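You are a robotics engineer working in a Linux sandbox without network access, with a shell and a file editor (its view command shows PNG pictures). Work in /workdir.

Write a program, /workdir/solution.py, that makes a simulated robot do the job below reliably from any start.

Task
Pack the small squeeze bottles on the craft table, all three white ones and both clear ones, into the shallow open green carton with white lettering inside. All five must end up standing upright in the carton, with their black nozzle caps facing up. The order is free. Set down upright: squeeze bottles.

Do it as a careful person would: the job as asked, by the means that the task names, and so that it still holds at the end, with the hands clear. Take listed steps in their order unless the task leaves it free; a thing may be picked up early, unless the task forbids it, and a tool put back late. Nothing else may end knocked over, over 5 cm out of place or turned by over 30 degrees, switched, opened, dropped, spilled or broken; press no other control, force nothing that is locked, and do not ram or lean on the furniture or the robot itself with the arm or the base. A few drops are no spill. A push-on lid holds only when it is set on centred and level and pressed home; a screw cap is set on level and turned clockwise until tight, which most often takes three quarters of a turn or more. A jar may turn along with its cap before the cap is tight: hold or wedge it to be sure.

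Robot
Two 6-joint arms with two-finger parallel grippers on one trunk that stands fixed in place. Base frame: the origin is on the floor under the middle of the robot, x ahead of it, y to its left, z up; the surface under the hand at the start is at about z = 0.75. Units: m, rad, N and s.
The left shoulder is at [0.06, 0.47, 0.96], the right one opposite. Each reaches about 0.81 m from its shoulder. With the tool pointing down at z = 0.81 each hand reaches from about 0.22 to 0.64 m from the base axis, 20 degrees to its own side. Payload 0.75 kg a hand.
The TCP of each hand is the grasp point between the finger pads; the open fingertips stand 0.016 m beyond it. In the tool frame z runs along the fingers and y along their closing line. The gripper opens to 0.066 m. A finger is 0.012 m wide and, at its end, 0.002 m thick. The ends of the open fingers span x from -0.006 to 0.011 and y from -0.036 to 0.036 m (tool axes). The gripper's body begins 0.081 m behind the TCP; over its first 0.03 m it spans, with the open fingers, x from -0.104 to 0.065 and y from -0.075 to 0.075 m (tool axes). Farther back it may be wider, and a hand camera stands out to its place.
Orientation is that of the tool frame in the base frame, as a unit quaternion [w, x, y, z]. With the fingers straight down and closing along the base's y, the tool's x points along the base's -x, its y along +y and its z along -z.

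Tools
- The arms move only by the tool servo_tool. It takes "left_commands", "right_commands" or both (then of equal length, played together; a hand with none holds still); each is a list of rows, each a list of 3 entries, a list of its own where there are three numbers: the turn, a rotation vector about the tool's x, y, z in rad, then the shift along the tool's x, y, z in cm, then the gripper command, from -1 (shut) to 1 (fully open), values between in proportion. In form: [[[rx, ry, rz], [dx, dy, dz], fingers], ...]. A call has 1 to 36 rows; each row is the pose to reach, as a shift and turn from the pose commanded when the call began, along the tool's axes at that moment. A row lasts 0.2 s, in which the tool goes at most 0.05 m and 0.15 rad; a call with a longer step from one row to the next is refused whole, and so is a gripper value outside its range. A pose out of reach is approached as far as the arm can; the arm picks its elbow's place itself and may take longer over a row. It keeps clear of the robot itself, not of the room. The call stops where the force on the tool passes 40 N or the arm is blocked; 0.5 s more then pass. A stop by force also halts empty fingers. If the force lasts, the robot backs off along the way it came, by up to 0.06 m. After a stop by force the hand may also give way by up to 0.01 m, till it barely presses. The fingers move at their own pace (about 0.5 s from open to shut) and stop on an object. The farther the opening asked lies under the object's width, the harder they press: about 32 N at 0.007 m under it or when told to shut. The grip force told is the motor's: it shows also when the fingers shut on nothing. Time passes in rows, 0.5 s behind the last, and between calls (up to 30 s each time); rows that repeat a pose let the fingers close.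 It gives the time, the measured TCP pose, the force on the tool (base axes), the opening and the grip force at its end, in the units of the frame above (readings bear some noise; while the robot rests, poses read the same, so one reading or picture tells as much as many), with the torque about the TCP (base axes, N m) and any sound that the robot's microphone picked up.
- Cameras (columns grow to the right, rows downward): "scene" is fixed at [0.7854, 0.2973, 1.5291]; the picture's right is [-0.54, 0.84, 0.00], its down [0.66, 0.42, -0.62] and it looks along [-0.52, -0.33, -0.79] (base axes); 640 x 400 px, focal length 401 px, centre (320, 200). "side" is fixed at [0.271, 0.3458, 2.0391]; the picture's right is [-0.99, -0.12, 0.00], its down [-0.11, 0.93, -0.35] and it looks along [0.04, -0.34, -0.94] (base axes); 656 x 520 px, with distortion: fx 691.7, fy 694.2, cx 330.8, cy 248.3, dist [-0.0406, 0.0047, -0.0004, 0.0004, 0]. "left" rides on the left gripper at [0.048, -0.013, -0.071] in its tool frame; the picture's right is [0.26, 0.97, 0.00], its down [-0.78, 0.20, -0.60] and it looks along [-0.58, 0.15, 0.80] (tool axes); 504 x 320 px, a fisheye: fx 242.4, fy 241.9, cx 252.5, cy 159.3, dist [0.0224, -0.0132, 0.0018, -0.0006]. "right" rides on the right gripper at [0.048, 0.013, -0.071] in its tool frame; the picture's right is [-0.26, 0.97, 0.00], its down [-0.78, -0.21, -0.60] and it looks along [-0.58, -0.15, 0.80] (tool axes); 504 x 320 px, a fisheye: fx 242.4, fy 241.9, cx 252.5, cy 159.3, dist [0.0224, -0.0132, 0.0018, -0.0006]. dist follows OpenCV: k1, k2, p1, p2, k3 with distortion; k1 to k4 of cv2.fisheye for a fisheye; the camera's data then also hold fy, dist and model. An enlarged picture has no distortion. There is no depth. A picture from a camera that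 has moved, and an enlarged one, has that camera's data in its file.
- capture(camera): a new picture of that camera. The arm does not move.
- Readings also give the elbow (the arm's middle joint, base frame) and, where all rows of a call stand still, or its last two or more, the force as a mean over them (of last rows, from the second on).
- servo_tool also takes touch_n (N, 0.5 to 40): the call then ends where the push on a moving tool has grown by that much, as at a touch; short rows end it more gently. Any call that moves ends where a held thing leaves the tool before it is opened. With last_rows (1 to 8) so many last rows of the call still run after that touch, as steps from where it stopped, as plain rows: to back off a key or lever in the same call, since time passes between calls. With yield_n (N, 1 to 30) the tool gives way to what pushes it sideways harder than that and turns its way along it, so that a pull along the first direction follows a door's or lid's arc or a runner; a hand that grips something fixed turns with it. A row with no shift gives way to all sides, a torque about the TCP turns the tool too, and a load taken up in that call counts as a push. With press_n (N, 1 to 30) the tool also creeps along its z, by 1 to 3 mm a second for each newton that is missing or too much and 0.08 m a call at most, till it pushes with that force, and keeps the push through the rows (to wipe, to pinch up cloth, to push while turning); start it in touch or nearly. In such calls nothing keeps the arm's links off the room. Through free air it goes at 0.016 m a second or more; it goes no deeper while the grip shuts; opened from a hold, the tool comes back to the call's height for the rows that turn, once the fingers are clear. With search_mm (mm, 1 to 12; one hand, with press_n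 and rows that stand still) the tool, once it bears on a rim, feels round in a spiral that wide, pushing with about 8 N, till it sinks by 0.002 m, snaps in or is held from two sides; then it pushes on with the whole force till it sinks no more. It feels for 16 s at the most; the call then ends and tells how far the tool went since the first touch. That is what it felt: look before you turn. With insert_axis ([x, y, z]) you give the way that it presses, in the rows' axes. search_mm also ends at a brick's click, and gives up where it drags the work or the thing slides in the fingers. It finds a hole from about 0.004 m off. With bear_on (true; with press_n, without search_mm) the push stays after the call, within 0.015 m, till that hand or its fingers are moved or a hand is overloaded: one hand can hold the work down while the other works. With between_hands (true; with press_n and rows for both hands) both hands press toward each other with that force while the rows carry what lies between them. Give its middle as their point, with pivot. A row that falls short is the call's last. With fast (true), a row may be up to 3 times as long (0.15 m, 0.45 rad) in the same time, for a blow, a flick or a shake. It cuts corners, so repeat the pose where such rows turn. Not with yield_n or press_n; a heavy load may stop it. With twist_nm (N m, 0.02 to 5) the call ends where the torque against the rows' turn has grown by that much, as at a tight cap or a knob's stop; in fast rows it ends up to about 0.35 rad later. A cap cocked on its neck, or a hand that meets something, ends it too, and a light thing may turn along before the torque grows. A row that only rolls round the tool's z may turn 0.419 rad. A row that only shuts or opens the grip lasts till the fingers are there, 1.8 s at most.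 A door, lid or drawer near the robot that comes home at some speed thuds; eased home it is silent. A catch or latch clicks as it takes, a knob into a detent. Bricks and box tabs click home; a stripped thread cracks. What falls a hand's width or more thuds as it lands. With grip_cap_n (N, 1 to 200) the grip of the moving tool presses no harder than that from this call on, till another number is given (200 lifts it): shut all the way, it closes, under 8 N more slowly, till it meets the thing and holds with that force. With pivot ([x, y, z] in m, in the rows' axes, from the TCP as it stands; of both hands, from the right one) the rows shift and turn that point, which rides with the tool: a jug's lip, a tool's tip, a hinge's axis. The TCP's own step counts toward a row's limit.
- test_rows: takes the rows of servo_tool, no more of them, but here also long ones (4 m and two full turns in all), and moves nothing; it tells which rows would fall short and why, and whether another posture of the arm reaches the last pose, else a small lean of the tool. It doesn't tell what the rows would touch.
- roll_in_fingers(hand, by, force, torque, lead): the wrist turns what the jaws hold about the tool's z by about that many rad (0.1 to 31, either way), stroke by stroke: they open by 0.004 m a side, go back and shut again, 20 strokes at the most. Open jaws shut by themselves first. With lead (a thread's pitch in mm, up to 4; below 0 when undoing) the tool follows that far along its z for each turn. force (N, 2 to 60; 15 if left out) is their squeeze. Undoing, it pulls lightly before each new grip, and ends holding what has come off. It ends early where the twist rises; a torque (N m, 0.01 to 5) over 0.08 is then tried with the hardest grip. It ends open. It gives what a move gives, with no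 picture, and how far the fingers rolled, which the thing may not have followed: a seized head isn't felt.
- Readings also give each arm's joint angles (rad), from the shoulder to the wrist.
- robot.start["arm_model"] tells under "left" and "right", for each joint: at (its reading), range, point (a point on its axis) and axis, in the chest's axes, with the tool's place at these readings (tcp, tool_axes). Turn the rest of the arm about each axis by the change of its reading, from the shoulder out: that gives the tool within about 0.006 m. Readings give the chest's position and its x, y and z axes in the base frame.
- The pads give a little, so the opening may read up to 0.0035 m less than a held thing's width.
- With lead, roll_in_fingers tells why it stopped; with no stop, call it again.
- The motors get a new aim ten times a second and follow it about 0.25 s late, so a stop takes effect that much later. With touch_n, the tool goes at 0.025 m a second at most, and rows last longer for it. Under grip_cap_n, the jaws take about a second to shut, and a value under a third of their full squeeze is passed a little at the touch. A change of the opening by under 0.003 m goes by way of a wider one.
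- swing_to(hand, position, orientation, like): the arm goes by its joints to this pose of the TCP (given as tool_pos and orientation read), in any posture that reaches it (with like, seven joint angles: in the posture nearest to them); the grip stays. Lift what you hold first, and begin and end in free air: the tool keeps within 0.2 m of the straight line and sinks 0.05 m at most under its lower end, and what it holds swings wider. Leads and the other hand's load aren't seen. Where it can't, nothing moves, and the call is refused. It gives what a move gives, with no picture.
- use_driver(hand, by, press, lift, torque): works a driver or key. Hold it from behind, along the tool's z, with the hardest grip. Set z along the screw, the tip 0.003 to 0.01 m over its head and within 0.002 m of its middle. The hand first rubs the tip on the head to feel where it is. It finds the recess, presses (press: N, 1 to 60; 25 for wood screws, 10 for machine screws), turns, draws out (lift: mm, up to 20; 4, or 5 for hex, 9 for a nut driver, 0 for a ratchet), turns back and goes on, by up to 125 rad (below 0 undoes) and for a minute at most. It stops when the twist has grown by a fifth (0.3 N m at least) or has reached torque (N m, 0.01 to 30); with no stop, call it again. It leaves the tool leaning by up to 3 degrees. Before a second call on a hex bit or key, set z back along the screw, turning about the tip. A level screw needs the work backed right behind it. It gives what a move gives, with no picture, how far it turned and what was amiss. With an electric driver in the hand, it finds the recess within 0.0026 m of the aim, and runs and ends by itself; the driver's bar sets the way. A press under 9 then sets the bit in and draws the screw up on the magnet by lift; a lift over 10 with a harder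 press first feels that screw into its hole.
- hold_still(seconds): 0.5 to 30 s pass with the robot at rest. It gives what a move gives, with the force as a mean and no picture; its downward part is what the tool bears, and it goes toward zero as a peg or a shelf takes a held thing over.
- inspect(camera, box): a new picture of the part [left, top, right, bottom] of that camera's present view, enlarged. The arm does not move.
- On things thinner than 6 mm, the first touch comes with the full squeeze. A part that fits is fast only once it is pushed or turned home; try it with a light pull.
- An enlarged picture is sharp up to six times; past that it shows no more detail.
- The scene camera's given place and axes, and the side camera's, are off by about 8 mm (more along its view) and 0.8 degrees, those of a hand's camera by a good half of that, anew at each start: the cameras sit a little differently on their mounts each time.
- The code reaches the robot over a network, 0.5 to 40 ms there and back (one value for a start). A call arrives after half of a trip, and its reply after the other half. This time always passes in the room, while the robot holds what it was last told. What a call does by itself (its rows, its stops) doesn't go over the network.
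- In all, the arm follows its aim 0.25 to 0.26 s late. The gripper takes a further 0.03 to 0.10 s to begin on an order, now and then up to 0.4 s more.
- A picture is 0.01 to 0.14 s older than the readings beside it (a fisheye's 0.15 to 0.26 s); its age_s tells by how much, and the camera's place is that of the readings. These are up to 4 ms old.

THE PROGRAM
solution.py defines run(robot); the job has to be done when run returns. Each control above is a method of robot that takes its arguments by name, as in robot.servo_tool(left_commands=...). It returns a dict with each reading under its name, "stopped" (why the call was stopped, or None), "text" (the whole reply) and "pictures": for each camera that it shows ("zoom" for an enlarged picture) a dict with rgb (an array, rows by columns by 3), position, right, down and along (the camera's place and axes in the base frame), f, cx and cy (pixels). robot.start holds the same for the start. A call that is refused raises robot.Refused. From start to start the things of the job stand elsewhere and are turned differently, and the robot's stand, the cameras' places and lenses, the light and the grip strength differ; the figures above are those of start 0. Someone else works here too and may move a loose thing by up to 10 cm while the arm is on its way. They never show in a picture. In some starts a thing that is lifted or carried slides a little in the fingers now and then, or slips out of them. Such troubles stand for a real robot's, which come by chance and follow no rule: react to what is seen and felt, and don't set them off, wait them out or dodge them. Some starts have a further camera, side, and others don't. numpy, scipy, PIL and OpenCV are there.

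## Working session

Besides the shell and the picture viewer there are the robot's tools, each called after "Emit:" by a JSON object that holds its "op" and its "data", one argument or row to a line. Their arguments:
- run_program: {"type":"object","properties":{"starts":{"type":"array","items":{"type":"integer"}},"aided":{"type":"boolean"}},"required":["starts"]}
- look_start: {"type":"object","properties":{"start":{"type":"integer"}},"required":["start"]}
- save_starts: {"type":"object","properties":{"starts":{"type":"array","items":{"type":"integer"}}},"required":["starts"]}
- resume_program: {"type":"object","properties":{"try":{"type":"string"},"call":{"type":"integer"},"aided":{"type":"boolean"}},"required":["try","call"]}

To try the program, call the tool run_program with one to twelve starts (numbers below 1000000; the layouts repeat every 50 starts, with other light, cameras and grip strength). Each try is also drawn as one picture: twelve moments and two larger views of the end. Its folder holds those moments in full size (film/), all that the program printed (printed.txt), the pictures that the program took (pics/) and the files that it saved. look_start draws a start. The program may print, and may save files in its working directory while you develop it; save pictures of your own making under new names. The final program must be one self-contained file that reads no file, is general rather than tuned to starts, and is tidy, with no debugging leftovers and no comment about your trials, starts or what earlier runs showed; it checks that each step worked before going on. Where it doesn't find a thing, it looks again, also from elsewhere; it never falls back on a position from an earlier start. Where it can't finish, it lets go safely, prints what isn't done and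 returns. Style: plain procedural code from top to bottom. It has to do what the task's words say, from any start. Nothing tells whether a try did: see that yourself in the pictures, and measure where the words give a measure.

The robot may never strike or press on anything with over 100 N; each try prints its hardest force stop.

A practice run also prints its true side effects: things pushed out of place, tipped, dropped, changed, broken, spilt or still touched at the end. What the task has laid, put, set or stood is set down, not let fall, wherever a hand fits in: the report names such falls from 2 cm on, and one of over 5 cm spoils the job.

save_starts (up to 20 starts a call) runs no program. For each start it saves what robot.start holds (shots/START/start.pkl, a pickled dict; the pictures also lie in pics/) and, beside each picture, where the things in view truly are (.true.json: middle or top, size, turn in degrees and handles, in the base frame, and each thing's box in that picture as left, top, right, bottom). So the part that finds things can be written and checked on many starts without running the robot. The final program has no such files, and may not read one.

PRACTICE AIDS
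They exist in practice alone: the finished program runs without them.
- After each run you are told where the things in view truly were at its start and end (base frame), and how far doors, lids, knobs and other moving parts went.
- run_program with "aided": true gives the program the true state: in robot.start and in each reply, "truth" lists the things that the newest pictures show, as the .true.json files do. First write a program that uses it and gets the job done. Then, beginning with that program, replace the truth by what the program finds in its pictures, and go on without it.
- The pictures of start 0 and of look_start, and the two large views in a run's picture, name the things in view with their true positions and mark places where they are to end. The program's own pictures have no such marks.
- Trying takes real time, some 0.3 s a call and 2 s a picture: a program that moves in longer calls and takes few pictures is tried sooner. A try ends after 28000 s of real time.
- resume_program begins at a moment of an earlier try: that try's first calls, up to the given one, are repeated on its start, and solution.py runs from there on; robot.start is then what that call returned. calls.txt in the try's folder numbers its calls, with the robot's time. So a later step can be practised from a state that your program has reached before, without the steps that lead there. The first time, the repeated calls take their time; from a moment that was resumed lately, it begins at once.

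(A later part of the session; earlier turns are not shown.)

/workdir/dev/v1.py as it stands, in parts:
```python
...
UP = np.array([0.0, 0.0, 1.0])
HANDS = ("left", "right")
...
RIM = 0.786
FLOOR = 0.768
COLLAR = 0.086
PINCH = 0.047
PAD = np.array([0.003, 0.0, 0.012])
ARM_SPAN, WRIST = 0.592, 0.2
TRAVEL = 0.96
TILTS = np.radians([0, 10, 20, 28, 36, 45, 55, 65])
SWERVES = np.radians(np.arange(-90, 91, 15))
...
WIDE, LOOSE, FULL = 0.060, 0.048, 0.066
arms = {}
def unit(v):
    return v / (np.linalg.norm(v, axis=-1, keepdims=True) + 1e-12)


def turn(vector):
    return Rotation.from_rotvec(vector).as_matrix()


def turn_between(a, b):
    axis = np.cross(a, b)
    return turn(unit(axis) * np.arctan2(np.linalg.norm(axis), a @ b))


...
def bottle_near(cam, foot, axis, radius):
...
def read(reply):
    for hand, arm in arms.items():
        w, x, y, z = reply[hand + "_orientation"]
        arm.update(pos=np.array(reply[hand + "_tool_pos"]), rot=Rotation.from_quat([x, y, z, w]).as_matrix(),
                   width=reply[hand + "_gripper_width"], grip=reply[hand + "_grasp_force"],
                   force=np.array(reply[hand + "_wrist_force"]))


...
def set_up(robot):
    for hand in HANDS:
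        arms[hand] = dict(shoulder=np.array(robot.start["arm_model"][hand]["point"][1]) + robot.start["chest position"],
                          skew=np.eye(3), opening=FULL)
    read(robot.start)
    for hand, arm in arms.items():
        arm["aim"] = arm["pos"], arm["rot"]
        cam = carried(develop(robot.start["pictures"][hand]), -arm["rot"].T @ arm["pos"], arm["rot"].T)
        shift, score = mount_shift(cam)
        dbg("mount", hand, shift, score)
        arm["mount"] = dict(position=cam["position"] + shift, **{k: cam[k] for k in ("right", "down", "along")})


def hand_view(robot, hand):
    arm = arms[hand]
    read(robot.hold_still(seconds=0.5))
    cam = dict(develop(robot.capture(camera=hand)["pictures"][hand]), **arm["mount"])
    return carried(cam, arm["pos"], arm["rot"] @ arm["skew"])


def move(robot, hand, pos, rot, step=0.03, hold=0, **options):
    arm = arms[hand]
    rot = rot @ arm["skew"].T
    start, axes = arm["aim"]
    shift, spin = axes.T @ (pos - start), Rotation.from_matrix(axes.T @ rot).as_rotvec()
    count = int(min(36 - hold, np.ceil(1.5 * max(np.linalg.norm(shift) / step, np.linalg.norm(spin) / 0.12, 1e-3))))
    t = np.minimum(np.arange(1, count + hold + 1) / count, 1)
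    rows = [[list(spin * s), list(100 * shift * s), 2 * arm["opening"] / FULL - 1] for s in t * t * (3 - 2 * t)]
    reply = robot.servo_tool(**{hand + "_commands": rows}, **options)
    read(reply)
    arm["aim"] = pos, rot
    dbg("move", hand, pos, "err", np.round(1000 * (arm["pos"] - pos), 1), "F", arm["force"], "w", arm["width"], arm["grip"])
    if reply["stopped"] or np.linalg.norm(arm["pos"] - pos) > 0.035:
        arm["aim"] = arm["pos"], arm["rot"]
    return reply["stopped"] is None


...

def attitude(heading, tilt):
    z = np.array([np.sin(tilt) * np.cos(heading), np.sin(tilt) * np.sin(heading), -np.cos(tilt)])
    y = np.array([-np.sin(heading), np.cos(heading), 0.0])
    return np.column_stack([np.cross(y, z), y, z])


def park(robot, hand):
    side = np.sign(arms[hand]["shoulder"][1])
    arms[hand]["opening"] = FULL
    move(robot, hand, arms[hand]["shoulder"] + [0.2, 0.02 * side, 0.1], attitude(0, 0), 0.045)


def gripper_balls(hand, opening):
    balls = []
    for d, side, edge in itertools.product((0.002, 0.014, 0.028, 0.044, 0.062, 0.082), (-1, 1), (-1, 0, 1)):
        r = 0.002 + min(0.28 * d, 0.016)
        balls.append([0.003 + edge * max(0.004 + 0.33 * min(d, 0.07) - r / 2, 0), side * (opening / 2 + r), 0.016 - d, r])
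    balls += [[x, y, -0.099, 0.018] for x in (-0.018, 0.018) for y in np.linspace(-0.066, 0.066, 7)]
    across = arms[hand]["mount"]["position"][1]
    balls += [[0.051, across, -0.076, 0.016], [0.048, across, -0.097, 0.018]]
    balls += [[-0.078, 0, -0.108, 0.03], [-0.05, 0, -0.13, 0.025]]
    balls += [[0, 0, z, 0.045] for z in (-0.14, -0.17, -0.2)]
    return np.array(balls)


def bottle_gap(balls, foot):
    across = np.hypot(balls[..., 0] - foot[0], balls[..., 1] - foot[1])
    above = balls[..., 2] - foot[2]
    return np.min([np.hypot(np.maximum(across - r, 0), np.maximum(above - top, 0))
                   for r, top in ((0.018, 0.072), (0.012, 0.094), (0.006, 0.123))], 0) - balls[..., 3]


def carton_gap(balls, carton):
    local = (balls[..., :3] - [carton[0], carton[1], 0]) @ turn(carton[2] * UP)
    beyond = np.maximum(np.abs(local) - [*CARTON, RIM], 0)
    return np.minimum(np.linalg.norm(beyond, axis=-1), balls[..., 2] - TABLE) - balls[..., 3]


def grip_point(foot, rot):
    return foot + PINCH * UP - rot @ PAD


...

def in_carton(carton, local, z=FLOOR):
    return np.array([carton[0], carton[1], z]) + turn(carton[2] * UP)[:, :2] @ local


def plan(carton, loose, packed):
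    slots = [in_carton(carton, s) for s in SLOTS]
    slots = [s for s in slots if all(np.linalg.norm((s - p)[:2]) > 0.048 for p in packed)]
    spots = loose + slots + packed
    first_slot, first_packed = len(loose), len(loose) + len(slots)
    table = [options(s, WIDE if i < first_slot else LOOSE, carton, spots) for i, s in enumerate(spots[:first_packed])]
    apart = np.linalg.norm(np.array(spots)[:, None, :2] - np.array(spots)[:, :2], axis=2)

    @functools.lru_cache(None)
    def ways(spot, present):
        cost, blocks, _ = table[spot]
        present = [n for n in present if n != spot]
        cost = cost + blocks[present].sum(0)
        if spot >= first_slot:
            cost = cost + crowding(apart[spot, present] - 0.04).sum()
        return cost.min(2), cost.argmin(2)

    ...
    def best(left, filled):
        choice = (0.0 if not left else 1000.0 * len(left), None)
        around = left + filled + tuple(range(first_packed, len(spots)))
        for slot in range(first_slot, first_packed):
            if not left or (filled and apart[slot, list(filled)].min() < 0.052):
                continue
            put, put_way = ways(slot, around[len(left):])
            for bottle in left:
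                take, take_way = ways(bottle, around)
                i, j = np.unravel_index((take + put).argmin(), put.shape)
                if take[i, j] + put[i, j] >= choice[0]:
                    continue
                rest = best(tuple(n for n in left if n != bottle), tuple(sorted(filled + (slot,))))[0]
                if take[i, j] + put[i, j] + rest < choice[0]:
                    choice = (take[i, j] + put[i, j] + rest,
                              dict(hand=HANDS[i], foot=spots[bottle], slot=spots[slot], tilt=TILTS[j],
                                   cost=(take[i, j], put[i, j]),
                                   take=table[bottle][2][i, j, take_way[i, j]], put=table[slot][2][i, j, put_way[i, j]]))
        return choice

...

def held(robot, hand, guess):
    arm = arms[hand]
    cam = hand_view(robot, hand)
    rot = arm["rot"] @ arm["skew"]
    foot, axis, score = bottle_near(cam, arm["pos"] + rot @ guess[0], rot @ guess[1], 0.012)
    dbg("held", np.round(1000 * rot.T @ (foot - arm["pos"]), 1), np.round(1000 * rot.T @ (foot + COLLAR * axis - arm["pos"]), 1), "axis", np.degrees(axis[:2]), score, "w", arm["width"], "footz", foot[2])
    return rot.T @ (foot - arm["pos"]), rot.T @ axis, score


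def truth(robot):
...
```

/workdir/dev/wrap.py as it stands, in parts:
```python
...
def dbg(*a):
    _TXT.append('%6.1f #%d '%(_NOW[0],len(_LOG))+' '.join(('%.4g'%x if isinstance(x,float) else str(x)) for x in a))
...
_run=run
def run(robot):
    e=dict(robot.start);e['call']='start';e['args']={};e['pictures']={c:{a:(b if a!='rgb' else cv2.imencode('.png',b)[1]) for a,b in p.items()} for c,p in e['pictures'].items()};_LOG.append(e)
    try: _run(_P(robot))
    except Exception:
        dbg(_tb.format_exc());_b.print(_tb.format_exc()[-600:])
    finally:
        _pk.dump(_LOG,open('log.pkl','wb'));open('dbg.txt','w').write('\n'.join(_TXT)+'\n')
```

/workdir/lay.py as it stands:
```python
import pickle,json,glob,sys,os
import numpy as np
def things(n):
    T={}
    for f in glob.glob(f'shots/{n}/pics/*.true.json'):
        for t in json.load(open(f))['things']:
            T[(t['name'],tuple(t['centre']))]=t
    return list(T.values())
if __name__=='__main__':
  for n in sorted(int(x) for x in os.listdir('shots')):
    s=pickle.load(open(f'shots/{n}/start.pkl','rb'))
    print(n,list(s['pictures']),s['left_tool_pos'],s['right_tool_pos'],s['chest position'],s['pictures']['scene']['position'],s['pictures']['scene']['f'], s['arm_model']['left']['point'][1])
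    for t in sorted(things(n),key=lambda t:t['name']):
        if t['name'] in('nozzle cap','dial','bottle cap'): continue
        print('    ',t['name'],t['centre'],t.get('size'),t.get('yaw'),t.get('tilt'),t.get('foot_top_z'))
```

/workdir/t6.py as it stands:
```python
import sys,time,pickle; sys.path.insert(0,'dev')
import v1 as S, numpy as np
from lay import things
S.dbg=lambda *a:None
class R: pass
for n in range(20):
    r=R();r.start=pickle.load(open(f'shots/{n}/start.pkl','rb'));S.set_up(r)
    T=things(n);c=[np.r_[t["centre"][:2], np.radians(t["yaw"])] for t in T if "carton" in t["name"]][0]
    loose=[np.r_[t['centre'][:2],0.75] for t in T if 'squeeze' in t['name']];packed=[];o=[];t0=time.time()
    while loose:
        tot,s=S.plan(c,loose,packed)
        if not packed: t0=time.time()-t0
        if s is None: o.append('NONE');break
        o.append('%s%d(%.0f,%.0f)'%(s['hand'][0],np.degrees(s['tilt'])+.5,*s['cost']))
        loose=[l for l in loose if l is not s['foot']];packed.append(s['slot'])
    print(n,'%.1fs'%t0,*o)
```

```bash
cd /workdir; python3 - <<'E'
s=open('dev/v1.py').read()
a=s.index('def move(robot');b=s.index('def gripper_balls')
s=s[:a]+'''def attitude(heading, tilt):
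    z = np.array([np.sin(tilt) * np.cos(heading), np.sin(tilt) * np.sin(heading), -np.cos(tilt)])
    y = np.array([-np.sin(heading), np.cos(heading), 0.0])
    return np.column_stack([np.cross(y, z), y, z])


def rows_to(hand, poses):
    arm = arms[hand]
    start, axes = arm["aim"][:3], arm["aim_rot"]
    return [[list(Rotation.from_matrix(axes.T @ attitude(*pose[3:]) @ arm["skew"].T).as_rotvec()),
             list(100 * axes.T @ (pose[:3] - start)), 2 * arm["opening"] / FULL - 1] for pose in poses]


def adopt_reading(hand):
    arm = arms[hand]
    rot = arm["rot"] @ arm["skew"]
    heading = np.arctan2(-rot[0, 1], rot[1, 1])
    tilt = np.arctan2(rot[:2, 2] @ [np.cos(heading), np.sin(heading)], -rot[2, 2])
    arm.update(aim=np.r_[arm["pos"], heading, tilt], aim_rot=arm["rot"])


def move(robot, hand, pose, step=0.04, hold=0, **options):
    arm = arms[hand]
    change = pose - arm["aim"]
    count = int(np.ceil(1.5 * max(np.linalg.norm(change[:3]) / step, np.linalg.norm(change[3:]) / 0.13, 1e-3)))
    t = np.minimum(np.arange(1, count + hold + 1) / count, 1)
    poses = arm["aim"] + (t * t * (3 - 2 * t))[:, None] * change
    for part in np.array_split(poses, int(np.ceil(len(poses) / 30))):
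        reply = robot.servo_tool(**{hand + "_commands": rows_to(hand, part)}, **options)
        read(reply)
        arm.update(aim=part[-1], aim_rot=attitude(*part[-1, 3:]) @ arm["skew"].T)
        dbg("move", hand, part[-1], "err", np.round(1000 * (arm["pos"] - part[-1, :3]), 1), "F", arm["force"], "w", arm["width"], arm["grip"])
        if reply["stopped"] or "out of reach" in reply["text"]:
            dbg("SHORT", [l for l in reply["text"].split("\\n") if "out of reach" in l])
            adopt_reading(hand)
            arm["astray"] = True
            return False
    return True


def settle(robot, hand, pose, step=0.025, tolerance=0.002):
    arm = arms[hand]
    for attempt in range(3):
        gap = np.linalg.norm(pose[:3] - arm["pos"])
        if attempt and gap < tolerance:
            break
        lag = arm["aim"][:3] - arm["pos"] if gap < 0.045 else np.zeros(3)
        if not move(robot, hand, shifted(pose, lag), step):
            return False
    return True


def shifted(pose, shift):
    return np.r_[pose[:3] + shift, pose[3:]]


def at_height(pose, z):
    return np.r_[pose[:2], z, pose[3:]]


def fingers(robot, hand, opening, hold, **options):
    arms[hand]["opening"] = opening
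    move(robot, hand, arms[hand]["aim"], hold=hold, **options)


def park(robot, hand):
    arm = arms[hand]
    if arm["aim"][2] < TRAVEL - 0.01:
        move(robot, hand, at_height(arm["aim"], TRAVEL))
    arm["opening"] = FULL
    home = np.r_[arm["shoulder"] + [0.22, 0, 0.1], 0, 0]
    move(robot, hand, home, 0.048)
    if arm["astray"]:
        x, y, z, w = Rotation.from_matrix(attitude(0, 0) @ arm["skew"].T).as_quat()
        read(robot.swing_to(hand=hand, position=list(home[:3]), orientation=[w, x, y, z], like=[0, -0.4, 0, 2.0, 0, 1.5, 0]))
        arm.update(aim=home, aim_rot=attitude(0, 0) @ arm["skew"].T, astray=False)


'''+s[b:]
s=s.replace('''        arm["aim"] = arm["pos"], arm["rot"]
        cam''','''        adopt_reading(hand)
        cam''').replace("skew=np.eye(3), opening=FULL","skew=np.eye(3), opening=FULL, astray=False").replace("FLOOR = 0.768","FLOOR = 0.774").replace("TRAVEL = 0.96","TRAVEL = 0.975").replace("ARM_SPAN, WRIST = 0.592","ARM_SPAN, WRIST = 0.596")
a=s.index('def grip_point');b=s.index('def in_carton')
s=s[:a]+'''def robot_gap(balls, hand):
    shoulder = arms[hand]["shoulder"]
    deck = np.hypot(np.maximum(balls[..., 0] - 0.175, 0), np.maximum(balls[..., 2] - 0.825, 0))
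    column = np.linalg.norm(balls[..., :2] - shoulder[:2], axis=-1) - 0.09
    return np.minimum(deck, column) - balls[..., 3]


def grip_pose(foot, angles):
    return np.r_[foot + PINCH * UP - attitude(*angles) @ PAD, angles]


def backed(pose, distance):
    return shifted(pose, -distance * attitude(*pose[3:])[:, 2])


def stand_off(pose):
    return backed(pose, min((0.925 - pose[2]) / np.cos(pose[4]), 0.2))


def strain(hand, poses):
    z = attitude(*poses[0][3:])[:, 2]
    wrist = np.array(poses)[:, :3] - WRIST * z - arms[hand]["shoulder"]
    span = np.linalg.norm(wrist, axis=1, keepdims=True)
    out, side = wrist / span, unit(np.cross(UP, wrist))
    forearm = unit(out * span / 2 - np.cross(out, side) * np.sqrt(np.maximum(0.303 ** 2 - span ** 2 / 4, 0)))
    bend, hinge = np.arccos(forearm @ z), np.cross(forearm, z)
    roll = np.abs(np.arctan2((hinge * np.cross(forearm, side)).sum(1), (hinge * side).sum(1)))
    if span.max() > ARM_SPAN or span.min() < 0.15 or bend.min() < 0.25 or bend.max() > 2.1 or roll.max() > 2.2:
        return np.inf
    return (max(span.max() - 0.575, 0) / 0.02) ** 2 + (max(0.55 - bend.min(), 0) / 0.2) ** 2 + (roll.max() / 1.7) ** 4


def crowding(gap):
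    return np.where(gap < 0.003, 50.0, 0) + 3 * (np.maximum(0.028 - gap, 0) / 0.02) ** 2


def options(foot, opening, carton, others):
    shape = (2, len(TILTS), len(SWERVES))
    cost, poses, swept = np.zeros(shape), np.zeros(shape + (5,)), []
    for i, hand in enumerate(HANDS):
        out = foot - arms[hand]["shoulder"]
        balls = gripper_balls(hand, opening)
        for (j, tilt), (k, swerve) in itertools.product(enumerate(TILTS), enumerate(SWERVES)):
            pose = poses[i, j, k] = grip_pose(foot, [np.arctan2(out[1], out[0]) + swerve, tilt])
            rot = attitude(*pose[3:])
            cost[i, j, k] = 2 * tilt ** 2 + 0.3 * swerve ** 2 + strain(
                hand, [shifted(pose, -0.015 * UP), stand_off(pose), at_height(pose, TRAVEL)])
            centres = pose[:3] + balls[:, :3] @ rot.T - np.arange(0, 0.1, 0.024)[:, None, None] * rot[:, 2]
            swept.append(np.c_[centres.reshape(-1, 3), np.tile(balls[:, 3], len(centres))])
    swept = np.array(swept).reshape(shape + (-1, 4))
    cost += crowding(carton_gap(swept, carton).min(-1) + 0.008)
    cost += [crowding(robot_gap(swept[i], hand).min(-1) + 0.004) for i, hand in enumerate(HANDS)]
    blocks = np.zeros((len(others),) + shape)
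    for n, other in enumerate(others):
        if np.linalg.norm((other - foot)[:2]) < 0.3:
            blocks[n] = crowding(bottle_gap(swept, other).min(-1))
    return cost, blocks, poses


def reachable(robot, hand, poses):
    poses = [arms[hand]["aim"]] + poses
    path = [a + (b - a) * t for a, b in zip(poses, poses[1:]) for t in (1 / 3, 2 / 3, 1)]
    text = robot.test_rows(**{hand + "_commands": rows_to(hand, path)})["text"]
    if "fall short" in text: dbg("UNREACHABLE", text)
    return "fall short" not in text


'''+s[b:]
s=s.replace("def plan(carton","def plan(robot, carton")
a=s.index('                              dict(hand=HANDS[i]');b=s.index('def held')
s=s[:a]+'''                              ((bottle, (i, j, take_way[i, j])), (slot, (i, j, put_way[i, j]))))
        return choice

    for _ in range(20):
        total, choice = best(tuple(range(first_slot)), ())
        if choice is None:
            return None
        (bottle, take_way), (slot, put_way) = choice
        hand, take, put = HANDS[take_way[0]], table[bottle][2][take_way], table[slot][2][put_way]
        dbg("plan", total, hand, take, put)
        fetch = [at_height(stand_off(take), TRAVEL), stand_off(take), shifted(take, -0.015 * UP), at_height(take, TRAVEL)]
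        if reachable(robot, hand, fetch + [at_height(put, TRAVEL), shifted(put, -0.015 * UP), stand_off(put)]):
            return dict(hand=hand, foot=spots[bottle], slot=spots[slot], take=take, put=put)
        spot, way = choice[reachable(robot, hand, fetch)]
        table[spot][0][way] = np.inf
        ways.cache_clear()
        best.cache_clear()
    return None


def pick(robot, hand, foot, angles):
    arm = arms[hand]
    arm["opening"] = WIDE
    view = stand_off(grip_pose(foot, angles))
    if not (move(robot, hand, at_height(view, TRAVEL), 0.048) and move(robot, hand, view)):
        return None
    for back, radius in ((0.07, 0.05), (0.03, 0.016), (0.0, 0.01), (0.0, 0.01)):
        cam = hand_view(robot, hand)
        seen, axis, score = bottle_near(cam, foot, UP, radius)
        dbg("look", back, "foot", seen, "axis", np.degrees(axis[:2]), score, "tcp", arm["pos"])
        if score < 0.65:
            return None
        fix = turn_between(axis, UP) if back > 0.02 else np.eye(3)
        arm["skew"] = arm["rot"].T @ fix @ arm["rot"] @ arm["skew"]
        foot = arm["pos"] + fix @ (seen + PINCH * axis - arm["pos"]) - PINCH * UP
        target = backed(grip_pose(foot, angles), back)
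        if np.linalg.norm(target[:3] - arm["pos"]) > 0.003:
            if not settle(robot, hand, target, tolerance=0.003 if back == 0 else 0.012):
                return None
    fingers(robot, hand, 0.0, 5, grip_cap_n=20)
    return foot


'''+s[b:]
s=s[:s.index('def run(robot)')]+'''def run(robot):
    set_up(robot)
    for hand in HANDS:
        park(robot, hand)
    for _ in range(8):
        carton, loose, packed = truth(robot)
        if not loose:
            break
        step = plan(robot, carton, loose, packed)
        if step is None:
            break
        hand, arm = step["hand"], arms[step["hand"]]
        foot = pick(robot, hand, step["foot"], step["take"][3:])
        if foot is not None:
            rot = arm["rot"] @ arm["skew"]
            grip = rot.T @ (foot - arm["pos"]), rot.T @ UP
            ok = move(robot, hand, at_height(arm["aim"], TRAVEL), 0.025)
            ok = ok and arm["width"] > 0.02 and move(robot, hand, at_height(step["put"], TRAVEL), 0.035)
            if ok and arm["width"] > 0.02:
                now = truth(robot)[0]
                slot = in_carton(now, ((step["slot"] - [carton[0], carton[1], 0]) @ turn(carton[2] * UP))[:2])
                grip = held(robot, hand, grip)
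                put = np.r_[slot - attitude(*step["put"][3:]) @ grip[0], step["put"][3:]]
                ok = move(robot, hand, at_height(put, TRAVEL)) and settle(robot, hand, shifted(put, 0.02 * UP), tolerance=0.004)
                if ok:
                    grip = held(robot, hand, grip)
                    for _ in range(9):
                        z = arm["pos"][2]
                        move(robot, hand, shifted(arm["aim"], -0.007 * UP), 0.006)
                        dbg("down", 1000 * (z - arm["pos"][2]), "foot", arm["pos"] + attitude(*put[3:]) @ grip[0])
                        if z - arm["pos"][2] < 0.003 and _ > 0:
                            break
                    fingers(robot, hand, LOOSE, 3)
                    move(robot, hand, shifted(stand_off(put), 0.015 * UP), 0.02)
                    hand_view(robot, hand)
            else:
                truth(robot); hand_view(robot, hand)
        else:
            move(robot, hand, stand_off(arm["aim"]))
        park(robot, hand)
'''
s=s.replace("choice[reachable(","choice[int(reachable(").replace("hand, fetch)]","hand, fetch))]")
open('dev/v2.py','w').write(s)
t=open('t6.py').read().replace('v1','v2').replace("tot,s=S.plan(c,","s=S.plan(r,c,").replace("class R: pass","class R:\n    def test_rows(s,**k): return {'text':''}").replace("o.append('%s%d(%.0f,%.0f)'%(s['hand'][0],np.degrees(s['tilt'])+.5,*s['cost']))","o.append('%s%d(%.0f)'%(s['hand'][0],np.degrees(s['take'][4])+.5,D[0][1]))").replace("S.dbg=lambda *a:None","D=[0]\nS.dbg=lambda *a:D.__setitem__(0,a)")
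open('t6.py','w').write(t)
E
python3 t6.py; cat dev/v2.py dev/wrap.py > solution.py
```

```text
0 3.4s r36(7) l28(5) l20(4) r36(3) r28(1)
1 3.5s l55(13) l36(8) r45(6) l20(2) r28(1)
2 3.4s r28(4) r10(3) l28(2) l20(1) r10(0)
3 3.5s r28(5) r20(3) r10(3) l28(2) l20(1)
4 3.6s r45(10) l28(6) l28(5) r36(3) r28(2)
5 3.5s l36(7) l20(4) r28(3) l10(1) r28(1)
6 3.5s l20(3) l10(2) r28(2) r10(1) l10(0)
7 3.5s l28(3) l10(2) l0(2) r28(2) r20(1)
8 3.4s l36(7) l28(5) l28(4) r36(3) l20(1)
9 3.6s l0(2) l10(2) r10(2) r28(2) r10(0)
10 3.5s l0(4) l20(3) l0(3) r28(2) l10(0)
11 3.6s l28(5) r28(3) l10(2) r28(2) l10(0)
12 3.6s r36(5) r28(2) l20(1) r10(0) r10(0)
13 3.5s l36(5) l20(3) l10(3) r28(2) r20(1)
14 3.6s l0(3) l0(2) l10(2) r20(2) l20(1)
15 3.5s l20(4) l10(3) r28(3) r28(2) l0(0)
16 3.5s l36(5) r28(3) l10(1) l0(1) r28(1)
17 3.4s l36(7) l28(5) r36(4) r28(2) l20(1)
18 3.5s l0(3) l10(3) l20(2) l0(2) r28(1)
19 3.5s r36(5) r28(4) r10(3) l36(2) l20(1)
```

Emit:
{"op": "run_program", "data": {
  "starts": [1,2,3,4,5,6],
  "aided": true
}}

```text
start 1: the program ran to its end; ended at 222 s after 199 calls; force stops 0; side effects: none; picture: runs/006_start1/film.png
truly, at the start (base frame, m): white squeeze bottle middle [0.635, -0.096, 0.794], turned -8.0 degrees; green paint carton middle [0.592, 0.023, 0.768], turned -177.0 degrees; clear squeeze bottle middle [0.417, 0.172, 0.794], turned 51.0 degrees; white squeeze bottle middle [0.271, -0.206, 0.794], turned 6.0 degrees; white squeeze bottle middle [0.3, 0.167, 0.794], turned 119.0 degrees; clear squeeze bottle middle [0.419, 0.002, 0.794], turned -5.0 degrees; nozzle cap middle [0.417, 0.172, 0.85], turned 51.0 degrees; nozzle cap middle [0.3, 0.167, 0.85], turned 119.0 degrees; nozzle cap middle [0.271, -0.206, 0.85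], turned 6.0 degrees; nozzle cap middle [0.419, 0.002, 0.85], turned -5.0 degrees; nozzle cap middle [0.635, -0.096, 0.85], turned -8.0 degrees; work card middle [0.58, 0.32, 0.75], turned -90.0 degrees; spare palette middle [0.605, -0.265, 0.756], turned 180.0 degrees; dial middle [0.55, -0.42, 0.798], turned to 0.0 degrees (shut 0.0, open 355.0); kitchen timer middle [0.55, -0.42, 0.767], turned -90.0 degrees; rubber stamp middle [0.69, 0.3, 0.786], turned -90.0 degrees
truly, at the end (base frame, m): white squeeze bottle middle [0.615, -0.015, 0.818], turned -33.0 degrees; green paint carton middle [0.593, 0.022, 0.768], turned -177.0 degrees; clear squeeze bottle middle [0.522, 0.05, 0.818], turned 21.0 degrees; white squeeze bottle middle [0.632, 0.058, 0.818], turned 86.0 degrees; white squeeze bottle middle [0.57, 0.018, 0.818], turned 83.0 degrees; clear squeeze bottle middle [0.53, -0.014, 0.818], turned -13.0 degrees; dial middle [0.55, -0.42, 0.798], turned to 0.0 degrees (shut 0.0, open 355.0); stoneware jar middle [0.555, -0.57, 0.802], turned 180.0 degrees; hair dryer plug middle [0.575, 0.55, 0.802], turned 0.0 degrees; kitchen timer middle [0.55, -0.42, 0.767], turned -90.0 degrees
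truly, parts that move: dial turns from 0 (shut) to 355 (open) degrees: 0 at the start, 0 to 0 on the way, 0 at the end

start 2: the program ran to its end; ended at 219 s after 199 calls; force stops 0; side effects: none; picture: runs/006_start2/film.png
truly, at the start (base frame, m): white squeeze bottle middle [0.382, -0.232, 0.794], turned -59.0 degrees; green paint carton middle [0.467, -0.065, 0.768], turned -17.0 degrees; clear squeeze bottle middle [0.538, 0.223, 0.794], turned 118.0 degrees; white squeeze bottle middle [0.263, -0.127, 0.794], turned 14.0 degrees; white squeeze bottle middle [0.295, 0.32, 0.794], turned -78.0 degrees; clear squeeze bottle middle [0.296, -0.064, 0.794], turned 22.0 degrees; nozzle cap middle [0.296, -0.064, 0.85], turned 22.0 degrees; nozzle cap middle [0.263, -0.127, 0.85], turned 14.0 degrees; nozzle cap middle [0.382, -0.232, 0.85], turned -59.0 degrees; nozzle cap middle [0.295, 0.32, 0.85], turned -78.0 degrees; nozzle cap middle [0.538, 0.223, 0.85], turned 118.0 degrees; spare palette middle [0.505, -0.265, 0.756], turned 180.0 degrees; dial middle [0.45, -0.42, 0.798], turned to 0.0 degrees (shut 0.0, open 355.0); work card middle [0.48, 0.32, 0.75], turned -90.0 degrees; kitchen timer middle [0.45, -0.42, 0.767], turned -90.0 degrees; rubber stamp middle [0.59, 0.3, 0.786], turned -90.0 degrees
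truly, at the end (base frame, m): white squeeze bottle middle [0.502, -0.107, 0.818], turned -58.0 degrees; green paint carton middle [0.468, -0.065, 0.768], turned -17.0 degrees; clear squeeze bottle middle [0.415, -0.008, 0.818], turned 105.0 degrees; white squeeze bottle middle [0.547, -0.044, 0.818], turned -50.0 degrees; white squeeze bottle middle [0.477, -0.028, 0.818], turned -158.0 degrees; clear squeeze bottle middle [0.391, -0.071, 0.818], turned 13.0 degrees; dial middle [0.45, -0.42, 0.798], turned to 0.0 degrees (shut 0.0, open 355.0); hair dryer plug middle [0.475, 0.55, 0.802], turned 0.0 degrees; stoneware jar middle [0.455, -0.57, 0.802], turned 180.0 degrees; kitchen timer middle [0.45, -0.42, 0.767], turned -90.0 degrees; bottle cap middle [0.623, -0.414, 0.945], turned 170.0 degrees; mug lid middle [0.583, -0.576, 0.88], turned 180.0 degrees; work card middle [0.48, 0.32, 0.75], turned -90.0 degrees; hair dryer cord middle [0.554, 0.44, 0.769]; white travel mug middle [0.583, -0.576, 0.813], turned 180.0 degrees; green soda bottle middle [0.623, -0.414, 0.849], turned 170.0 degrees
truly, parts that move: dial turns from 0 (shut) to 355 (open) degrees: 0 at the start, 0 to 0 on the way, 0 at the end; dryer switch slides from 0 (shut) to 12 (open) mm: -0 at the start, -0 to -0 on the way, -0 at the end

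start 3: the program ran to its end; ended at 214 s after 195 calls; force stops 0; side effects: none; picture: runs/006_start3/film.png
truly, at the start (base frame, m): white squeeze bottle middle [0.314, -0.059, 0.794], turned -83.0 degrees; green paint carton middle [0.49, -0.033, 0.768], turned 179.0 degrees; clear squeeze bottle middle [0.481, 0.219, 0.794], turned -179.0 degrees; white squeeze bottle middle [0.312, -0.284, 0.794], turned 129.0 degrees; white squeeze bottle middle [0.304, 0.168, 0.794], turned -176.0 degrees; clear squeeze bottle middle [0.238, -0.14, 0.794], turned 118.0 degrees; nozzle cap middle [0.304, 0.168, 0.85], turned -176.0 degrees; nozzle cap middle [0.312, -0.284, 0.85], turned 129.0 degrees; nozzle cap middle [0.314, -0.059, 0.85], turned -83.0 degrees; nozzle cap middle [0.481, 0.219, 0.85], turned -179.0 degrees; nozzle cap middle [0.238, -0.14, 0.85], turned 118.0 degrees; dial middle [0.45, -0.42, 0.798], turned to 0.0 degrees (shut 0.0, open 355.0); spare palette middle [0.505, -0.265, 0.756], turned 180.0 degrees; bottle cap middle [0.623, -0.414, 0.945], turned 170.0 degrees; kitchen timer middle [0.45, -0.42, 0.767], turned -90.0 degrees; green soda bottle middle [0.623, -0.414, 0.849], turned 170.0 degrees
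truly, at the end (base frame, m): white squeeze bottle middle [0.495, -0.067, 0.818], turned -67.0 degrees; green paint carton middle [0.491, -0.033, 0.768], turned 179.0 degrees; clear squeeze bottle middle [0.427, 0.005, 0.818], turned -171.0 degrees; white squeeze bottle middle [0.563, -0.068, 0.818], turned -168.0 degrees; white squeeze bottle middle [0.488, 0.013, 0.818], turned -125.0 degrees; clear squeeze bottle middle [0.425, -0.066, 0.818], turned 148.0 degrees; dial middle [0.45, -0.42, 0.798], turned to 0.0 degrees (shut 0.0, open 355.0); hair dryer plug middle [0.475, 0.55, 0.802], turned 0.0 degrees; stoneware jar middle [0.455, -0.57, 0.802], turned -180.0 degrees; kitchen timer middle [0.45, -0.42, 0.767], turned -90.0 degrees; bottle cap middle [0.623, -0.414, 0.945], turned 170.0 degrees; mug lid middle [0.583, -0.576, 0.88], turned -180.0 degrees; work card middle [0.48, 0.32, 0.75], turned -90.0 degrees; hair dryer cord middle [0.554, 0.44, 0.769]; white travel mug middle [0.583, -0.576, 0.813], turned -180.0 degrees; green soda bottle middle [0.623, -0.414, 0.849], turned 170.0 degrees
truly, parts that move: dial turns from 0 (shut) to 355 (open) degrees: 0 at the start, 0 to 0 on the way, 0 at the end; dryer switch slides from 0 (shut) to 12 (open) mm: -0 at the start, -0 to -0 on the way, -0 at the end

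start 4: the program ran to its end; ended at 17 s after 10 calls; force stops 0; side effects: none; picture: runs/006_start4/film.png
truly, at the start (base frame, m): white squeeze bottle middle [0.587, -0.235, 0.794], turned 142.0 degrees; green paint carton middle [0.57, -0.007, 0.768], turned 113.0 degrees; clear squeeze bottle middle [0.424, 0.196, 0.794], turned 100.0 degrees; white squeeze bottle middle [0.386, -0.214, 0.794], turned -94.0 degrees; white squeeze bottle middle [0.384, 0.135, 0.794], turned -137.0 degrees; clear squeeze bottle middle [0.271, -0.245, 0.794], turned -25.0 degrees; nozzle cap middle [0.384, 0.135, 0.85], turned -137.0 degrees; nozzle cap middle [0.424, 0.196, 0.85], turned 100.0 degrees; nozzle cap middle [0.386, -0.214, 0.85], turned -94.0 degrees; nozzle cap middle [0.271, -0.245, 0.85], turned -25.0 degrees; nozzle cap middle [0.587, -0.235, 0.85], turned 142.0 degrees; work card middle [0.58, 0.22, 0.75], turned -90.0 degrees; spare palette middle [0.605, -0.365, 0.756], turned 180.0 degrees; dial middle [0.55, -0.52, 0.798], turned to 0.0 degrees (shut 0.0, open 355.0); rubber stamp middle [0.69, 0.2, 0.786], turned -90.0 degrees; kitchen timer middle [0.55, -0.52, 0.767], turned -90.0 degrees
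truly, at the end (base frame, m): white squeeze bottle middle [0.587, -0.235, 0.794], turned 142.0 degrees; green paint carton middle [0.57, -0.007, 0.768], turned 113.0 degrees; clear squeeze bottle middle [0.424, 0.196, 0.794], turned 100.0 degrees; white squeeze bottle middle [0.386, -0.214, 0.794], turned -94.0 degrees; white squeeze bottle middle [0.384, 0.135, 0.794], turned -137.0 degrees; clear squeeze bottle middle [0.271, -0.245, 0.794], turned -25.0 degrees; nozzle cap middle [0.271, -0.245, 0.85], turned -25.0 degrees; nozzle cap middle [0.386, -0.214, 0.85], turned -94.0 degrees; nozzle cap middle [0.587, -0.235, 0.85], turned 142.0 degrees; dial middle [0.55, -0.52, 0.798], turned to 0.0 degrees (shut 0.0, open 355.0); kitchen timer middle [0.55, -0.52, 0.767], turned -90.0 degrees; spare palette middle [0.605, -0.365, 0.756], turned 180.0 degrees; nozzle cap middle [0.424, 0.196, 0.85], turned 100.0 degrees; hair dryer plug middle [0.575, 0.45, 0.802], turned 0.0 degrees; nozzle cap middle [0.384, 0.135, 0.85], turned -137.0 degrees; stoneware jar middle [0.555, -0.67, 0.802], turned 180.0 degrees
truly, parts that move: dial turns from 0 (shut) to 355 (open) degrees: 0 at the start, 0 to 0 on the way, 0 at the end
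^^^^^
  File "solution.py", line 250, in settle
    if not move(robot, hand, shifted(pose, lag), step):
           ~~~~^^^^^^^^^^^^^^^^^^^^^^^^^^^^^^^^^^^^^^^
  File "solution.py", line 231, in move
    reply = robot.servo_tool(**{hand + "_commands": rows_to(hand, part)}, **options)
  File "solution.py", line 531, in f
    r=getattr(s._r,n)(**k)
           ~~~~~~~~~~~~^^
Refused: row 1 steps farther than a row can; nothing moved

start 5: the program ran to its end; ended at 181 s after 166 calls; force stops 0; side effects: none; picture: runs/006_start5/film.png
truly, at the start (base frame, m): white squeeze bottle middle [0.352, -0.152, 0.794], turned 127.0 degrees; green paint carton middle [0.521, 0.03, 0.768], turned 166.0 degrees; clear squeeze bottle middle [0.357, 0.232, 0.794], turned -145.0 degrees; white squeeze bottle middle [0.397, -0.212, 0.794], turned -17.0 degrees; white squeeze bottle middle [0.325, 0.339, 0.794], turned 58.0 degrees; clear squeeze bottle middle [0.318, 0.105, 0.794], turned 100.0 degrees; nozzle cap middle [0.357, 0.232, 0.85], turned -145.0 degrees; nozzle cap middle [0.325, 0.339, 0.85], turned 58.0 degrees; nozzle cap middle [0.352, -0.152, 0.85], turned 127.0 degrees; nozzle cap middle [0.318, 0.105, 0.85], turned 100.0 degrees; nozzle cap middle [0.397, -0.212, 0.85], turned -17.0 degrees; work card middle [0.53, 0.37, 0.75], turned -90.0 degrees; rubber stamp middle [0.64, 0.35, 0.786], turned -90.0 degrees; hair dryer cord middle [0.604, 0.49, 0.769]; spare palette middle [0.555, -0.215, 0.756], turned 180.0 degrees; hair dryer plug middle [0.525, 0.6, 0.802], turned 0.0 degrees
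truly, at the end (base frame, m): white squeeze bottle middle [0.352, -0.152, 0.794], turned 127.0 degrees; green paint carton middle [0.522, 0.029, 0.768], turned 166.0 degrees; clear squeeze bottle middle [0.465, 0.078, 0.818], turned -150.0 degrees; white squeeze bottle middle [0.509, 0.007, 0.818], turned -57.0 degrees; white squeeze bottle middle [0.599, 0.047, 0.818], turned 108.0 degrees; clear squeeze bottle middle [0.532, 0.062, 0.818], turned 144.0 degrees; nozzle cap middle [0.352, -0.152, 0.85], turned 127.0 degrees; nozzle cap middle [0.509, 0.007, 0.874], turned -57.0 degrees; spare palette middle [0.555, -0.215, 0.756], turned 180.0 degrees; nozzle cap middle [0.465, 0.078, 0.874], turned -150.0 degrees; dial middle [0.5, -0.37, 0.798], turned to 0.0 degrees (shut 0.0, open 355.0); kitchen timer middle [0.5, -0.37, 0.767], turned -90.0 degrees; nozzle cap middle [0.532, 0.062, 0.874], turned 144.0 degrees; nozzle cap middle [0.599, 0.047, 0.874], turned 108.0 degrees; hair dryer plug middle [0.525, 0.6, 0.802], turned 0.0 degrees; work card middle [0.53, 0.37, 0.75], turned -90.0 degrees
truly, parts that move: dial turns from 0 (shut) to 355 (open) degrees: 0 at the start, 0 to 0 on the way, 0 at the end
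^^^^^
  File "solution.py", line 250, in settle
    if not move(robot, hand, shifted(pose, lag), step):
           ~~~~^^^^^^^^^^^^^^^^^^^^^^^^^^^^^^^^^^^^^^^
  File "solution.py", line 231, in move
    reply = robot.servo_tool(**{hand + "_commands": rows_to(hand, part)}, **options)
  File "solution.py", line 531, in f
    r=getattr(s._r,n)(**k)
           ~~~~~~~~~~~~^^
Refused: row 1 steps farther than a row can; nothing moved

start 6: the program ran to its end; ended at 210 s after 199 calls; force stops 0; side effects: none; picture: runs/006_start6/film.png
truly, at the start (base frame, m): white squeeze bottle middle [0.382, -0.237, 0.794], turned -180.0 degrees; green paint carton middle [0.45, 0.041, 0.768], turned -132.0 degrees; clear squeeze bottle middle [0.39, 0.337, 0.794], turned 134.0 degrees; white squeeze bottle middle [0.327, -0.131, 0.794], turned 3.0 degrees; white squeeze bottle middle [0.276, 0.295, 0.794], turned -150.0 degrees; clear squeeze bottle middle [0.243, -0.04, 0.794], turned 65.0 degrees; nozzle cap middle [0.39, 0.337, 0.85], turned 134.0 degrees; nozzle cap middle [0.276, 0.295, 0.85], turned -150.0 degrees; nozzle cap middle [0.243, -0.04, 0.85], turned 65.0 degrees; nozzle cap middle [0.327, -0.131, 0.85], turned 3.0 degrees; work card middle [0.48, 0.32, 0.75], turned -90.0 degrees; nozzle cap middle [0.382, -0.237, 0.85], turned -180.0 degrees; rubber stamp middle [0.59, 0.3, 0.786], turned -90.0 degrees; blue ink pad middle [0.632, 0.195, 0.756], turned -90.0 degrees; hair dryer cord middle [0.554, 0.44, 0.769]; hair dryer plug middle [0.475, 0.55, 0.802], turned 0.0 degrees
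truly, at the end (base frame, m): white squeeze bottle middle [0.43, -0.032, 0.818], turned -165.0 degrees; green paint carton middle [0.451, 0.041, 0.768], turned -132.0 degrees; clear squeeze bottle middle [0.454, 0.097, 0.818], turned 127.0 degrees; white squeeze bottle middle [0.481, 0.019, 0.818], turned 47.0 degrees; white squeeze bottle middle [0.379, 0.008, 0.818], turned 130.0 degrees; clear squeeze bottle middle [0.518, 0.071, 0.818], turned 152.0 degrees; dial middle [0.45, -0.42, 0.798], turned to 0.0 degrees (shut 0.0, open 355.0); hair dryer plug middle [0.475, 0.55, 0.802], turned 0.0 degrees; stoneware jar middle [0.455, -0.57, 0.802], turned 180.0 degrees; kitchen timer middle [0.45, -0.42, 0.767], turned -90.0 degrees; bottle cap middle [0.623, -0.414, 0.945], turned 170.0 degrees; mug lid middle [0.583, -0.576, 0.88], turned 180.0 degrees; work card middle [0.48, 0.32, 0.75], turned -90.0 degrees; hair dryer cord middle [0.554, 0.44, 0.769]; white travel mug middle [0.583, -0.576, 0.813], turned 180.0 degrees; green soda bottle middle [0.623, -0.414, 0.849], turned 170.0 degrees
truly, parts that move: dial turns from 0 (shut) to 355 (open) degrees: 0 at the start, 0 to 0 on the way, 0 at the end; dryer switch slides from 0 (shut) to 12 (open) mm: -0 at the start, -0 to -0 on the way, -0 at the end
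```

```bash
cd /workdir; for d in runs/006_*; do echo $d; grep -E 'SHORT|STOP|UNREACH|Error' $d/dbg.txt | cut -c1-220; grep held $d/dbg.txt | awk '{printf "%s ",$0; print ""}' | sed -E 's/ +/ /g; s/axis.*\] / /' | cut -c1-90 | paste - - | head -8; done
```

```text
runs/006_start1
 37.6 #29 held [19.6 6.6 51. ] [-31.8 -0.1 -17.6]  0.6493 w 0.0335 footz 0.9285 	 41.8 #33 held [18.9 6.5 51.6] [-31.6 -0.2 -17.8]  0.6413 w 0.0335 footz 0.7967 
 79.0 #66 held [36.1 -2.5 44.7] [-21.3 -0.6 -19.4]  0.6059 w 0.0334 footz 0.9187 	 83.7 #71 held [40. -0.4 41.8] [-20.1 -0.3 -19.7]  0.6312 w 0.0334 footz 0.7894 
 122.2 #105 held [30.6 0. 48.3] [-19.6 0.2 -21.5]  0.8153 w 0.034 footz 0.917 	 127.7 #111 held [30.5 1.1 48.5] [-20.7 0.7 -20.6]  0.7815 w 0.034 footz 0.7879 
 163.2 #145 held [19.2 0.1 55.7] [ -8.6 0.3 -25.7]  0.777 w 0.0341 footz 0.9169 	 167.9 #150 held [19.3 1.7 56.3] [ -9.3 0.7 -24.8]  0.7906 w 0.0341 footz 0.7905 
 202.8 #183 held [31. 0.8 51.5] [-12.9 -0.1 -22.4]  0.8025 w 0.0333 footz 0.9162 	 207.5 #188 held [28. -0.2 53.1] [-13. -0.2 -22.5]  0.7775 w 0.0333 footz 0.7899 
runs/006_start2
 35.1 #29 held [27.8 0.5 50.1] [-15.3 0.2 -24.4]  0.6964 w 0.0348 footz 0.9187 	 40.0 #34 held [25.5 0.1 51.1] [-15.6 0.1 -24.4]  0.6984 w 0.0348 footz 0.7916 
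 80.1 #72 held [ 2.2 -0.1 57.8] [ -9.5 1. -27.4]  0.7733 w 0.0342 footz 0.9199 	 84.9 #77 held [ 2.8 -0.1 57.6] [ -9.1 0.9 -27.6]  0.7861 w 0.0342 footz 0.7934 
 122.5 #110 held [27.5 1.1 51.4] [-12.9 -0.8 -24.4]  0.8175 w 0.0334 footz 0.9172 	 126.5 #114 held [29.6 0.4 50.6] [-13.3 -0.6 -23.9]  0.7802 w 0.0334 footz 0.7942 
 160.3 #145 held [19.9 0.8 56.3] [ -7.4 -0.2 -25.3]  0.792 w 0.0335 footz 0.9181 	 165.1 #150 held [19.9 0.7 56.1] [ -7.1 -0.4 -25.5]  0.7042 w 0.0335 footz 0.7933 
 200.0 #183 held [12. -0.2 55.5] [ -2.4 -0.1 -29.3]  0.8235 w 0.0335 footz 0.9215 	 204.8 #188 held [21.5 2.2 54.9] [ -3.3 -0.3 -27.4]  0.7776 w 0.0335 footz 0.7913 
runs/006_start3
 29.9 #26 held [26.2 0.1 52.6] [-13.9 0.1 -23.5]  0.8579 w 0.0347 footz 0.9187 	 34.7 #31 held [26.4 0.1 52.6] [-14.2 0. -23.2]  0.8683 w 0.0347 footz 0.7925 
 71.5 #64 held [19.8 1.2 54.2] [ -9.4 -0.4 -26.7]  0.8513 w 0.0337 footz 0.9188 	 76.2 #69 held [25.9 2.5 52.9] [-10.3 -0.7 -25. ]  0.8094 w 0.0337 footz 0.7926 
 112.3 #102 held [10.6 0. 56.2] [ -6.1 -0. -28.2]  0.8206 w 0.0346 footz 0.9198 	 117.0 #107 held [15.5 1.8 56.5] [ -7. -0.2 -26.5]  0.761 w 0.0346 footz 0.7915 
 156.7 #142 held [16.6 -0.5 57. ] [-16.1 0.2 -22.5]  0.7594 w 0.0343 footz 0.919 	 161.4 #147 held [25.6 -0.2 51.9] [-15. 0.2 -23.9]  0.7197 w 0.0343 footz 0.7927 
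 195.4 #179 held [22.2 0.8 59.4] [-11.3 0.4 -19.8]  0.7535 w 0.0347 footz 0.9152 	 200.1 #184 held [20. 0.7 60.3] [-11.5 0.5 -19.8]  0.7466 w 0.0347 footz 0.7927 
runs/006_start4
runs/006_start5
 35.0 #29 held [27.6 0.9 48.8] [-22.7 -0.4 -20.9]  0.8419 w 0.0334 footz 0.9175 	 39.8 #34 held [30.1 0.8 47.3] [-23.4 -0.1 -20.1]  0.8518 w 0.0334 footz 0.7906 
 76.1 #66 held [22.6 -0.2 56.1] [ -5.8 -0. -25.1]  0.7637 w 0.0334 footz 0.914 	 80.9 #71 held [22.4 -0.2 56.5] [ -6.1 0.1 -24.7]  0.7263 w 0.0334 footz 0.7937 
 116.6 #103 held [31.3 -3. 50.8] [-12.7 -2.3 -23.1]  0.8234 w 0.0334 footz 0.9182 	 121.3 #108 held [29.6 -3.2 51.7] [-12.9 -2.4 -23. ]  0.7976 w 0.0334 footz 0.7923 
 155.4 #141 held [12.6 1. 55.7] [ -2.9 0.3 -28.9]  0.7361 w 0.0334 footz 0.9175 	 160.1 #146 held [18.7 -1.6 55.1] [ -3. 0.2 -28.1]  0.6369 w 0.0334 footz 0.7926 
runs/006_start6
 34.2 #26 held [19.5 0.3 55.8] [ -9.2 -0.3 -25.3]  0.7929 w 0.0348 footz 0.9215 	 38.8 #31 held [18.6 0.4 56. ] [ -9.3 -0.4 -25.4]  0.8429 w 0.0348 footz 0.7938 
 73.8 #65 held [12.8 0.6 56.2] [ -1.7 0.7 -28.5]  0.7419 w 0.0346 footz 0.9197 	 78.4 #70 held [12.9 0.6 56.3] [ -1.8 0.8 -28.4]  0.7166 w 0.0346 footz 0.7934 
 112.9 #104 held [27.1 -0.2 49.4] [-13.4 -0. -26.5]  0.7805 w 0.0333 footz 0.921 	 117.6 #109 held [27.2 -0.4 49.4] [-13.5 -0. -26.4]  0.7581 w 0.0333 footz 0.7921 
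 153.4 #145 held [ 4.7 -0.9 54.5] [ -8.1 0.3 -30.5]  0.8288 w 0.0334 footz 0.922 	 158.1 #150 held [ 5. -1. 55.5] [ -9.1 -0.3 -29.3]  0.7973 w 0.0334 footz 0.7927 
 191.9 #183 held [14.6 -0.4 56. ] [ -2.9 0.2 -28.2]  0.7721 w 0.0336 footz 0.9181 	 196.6 #188 held [13.1 0. 56.2] [ -3.1 0.4 -28.2]  0.7583 w 0.0336 footz 0.7921 
```

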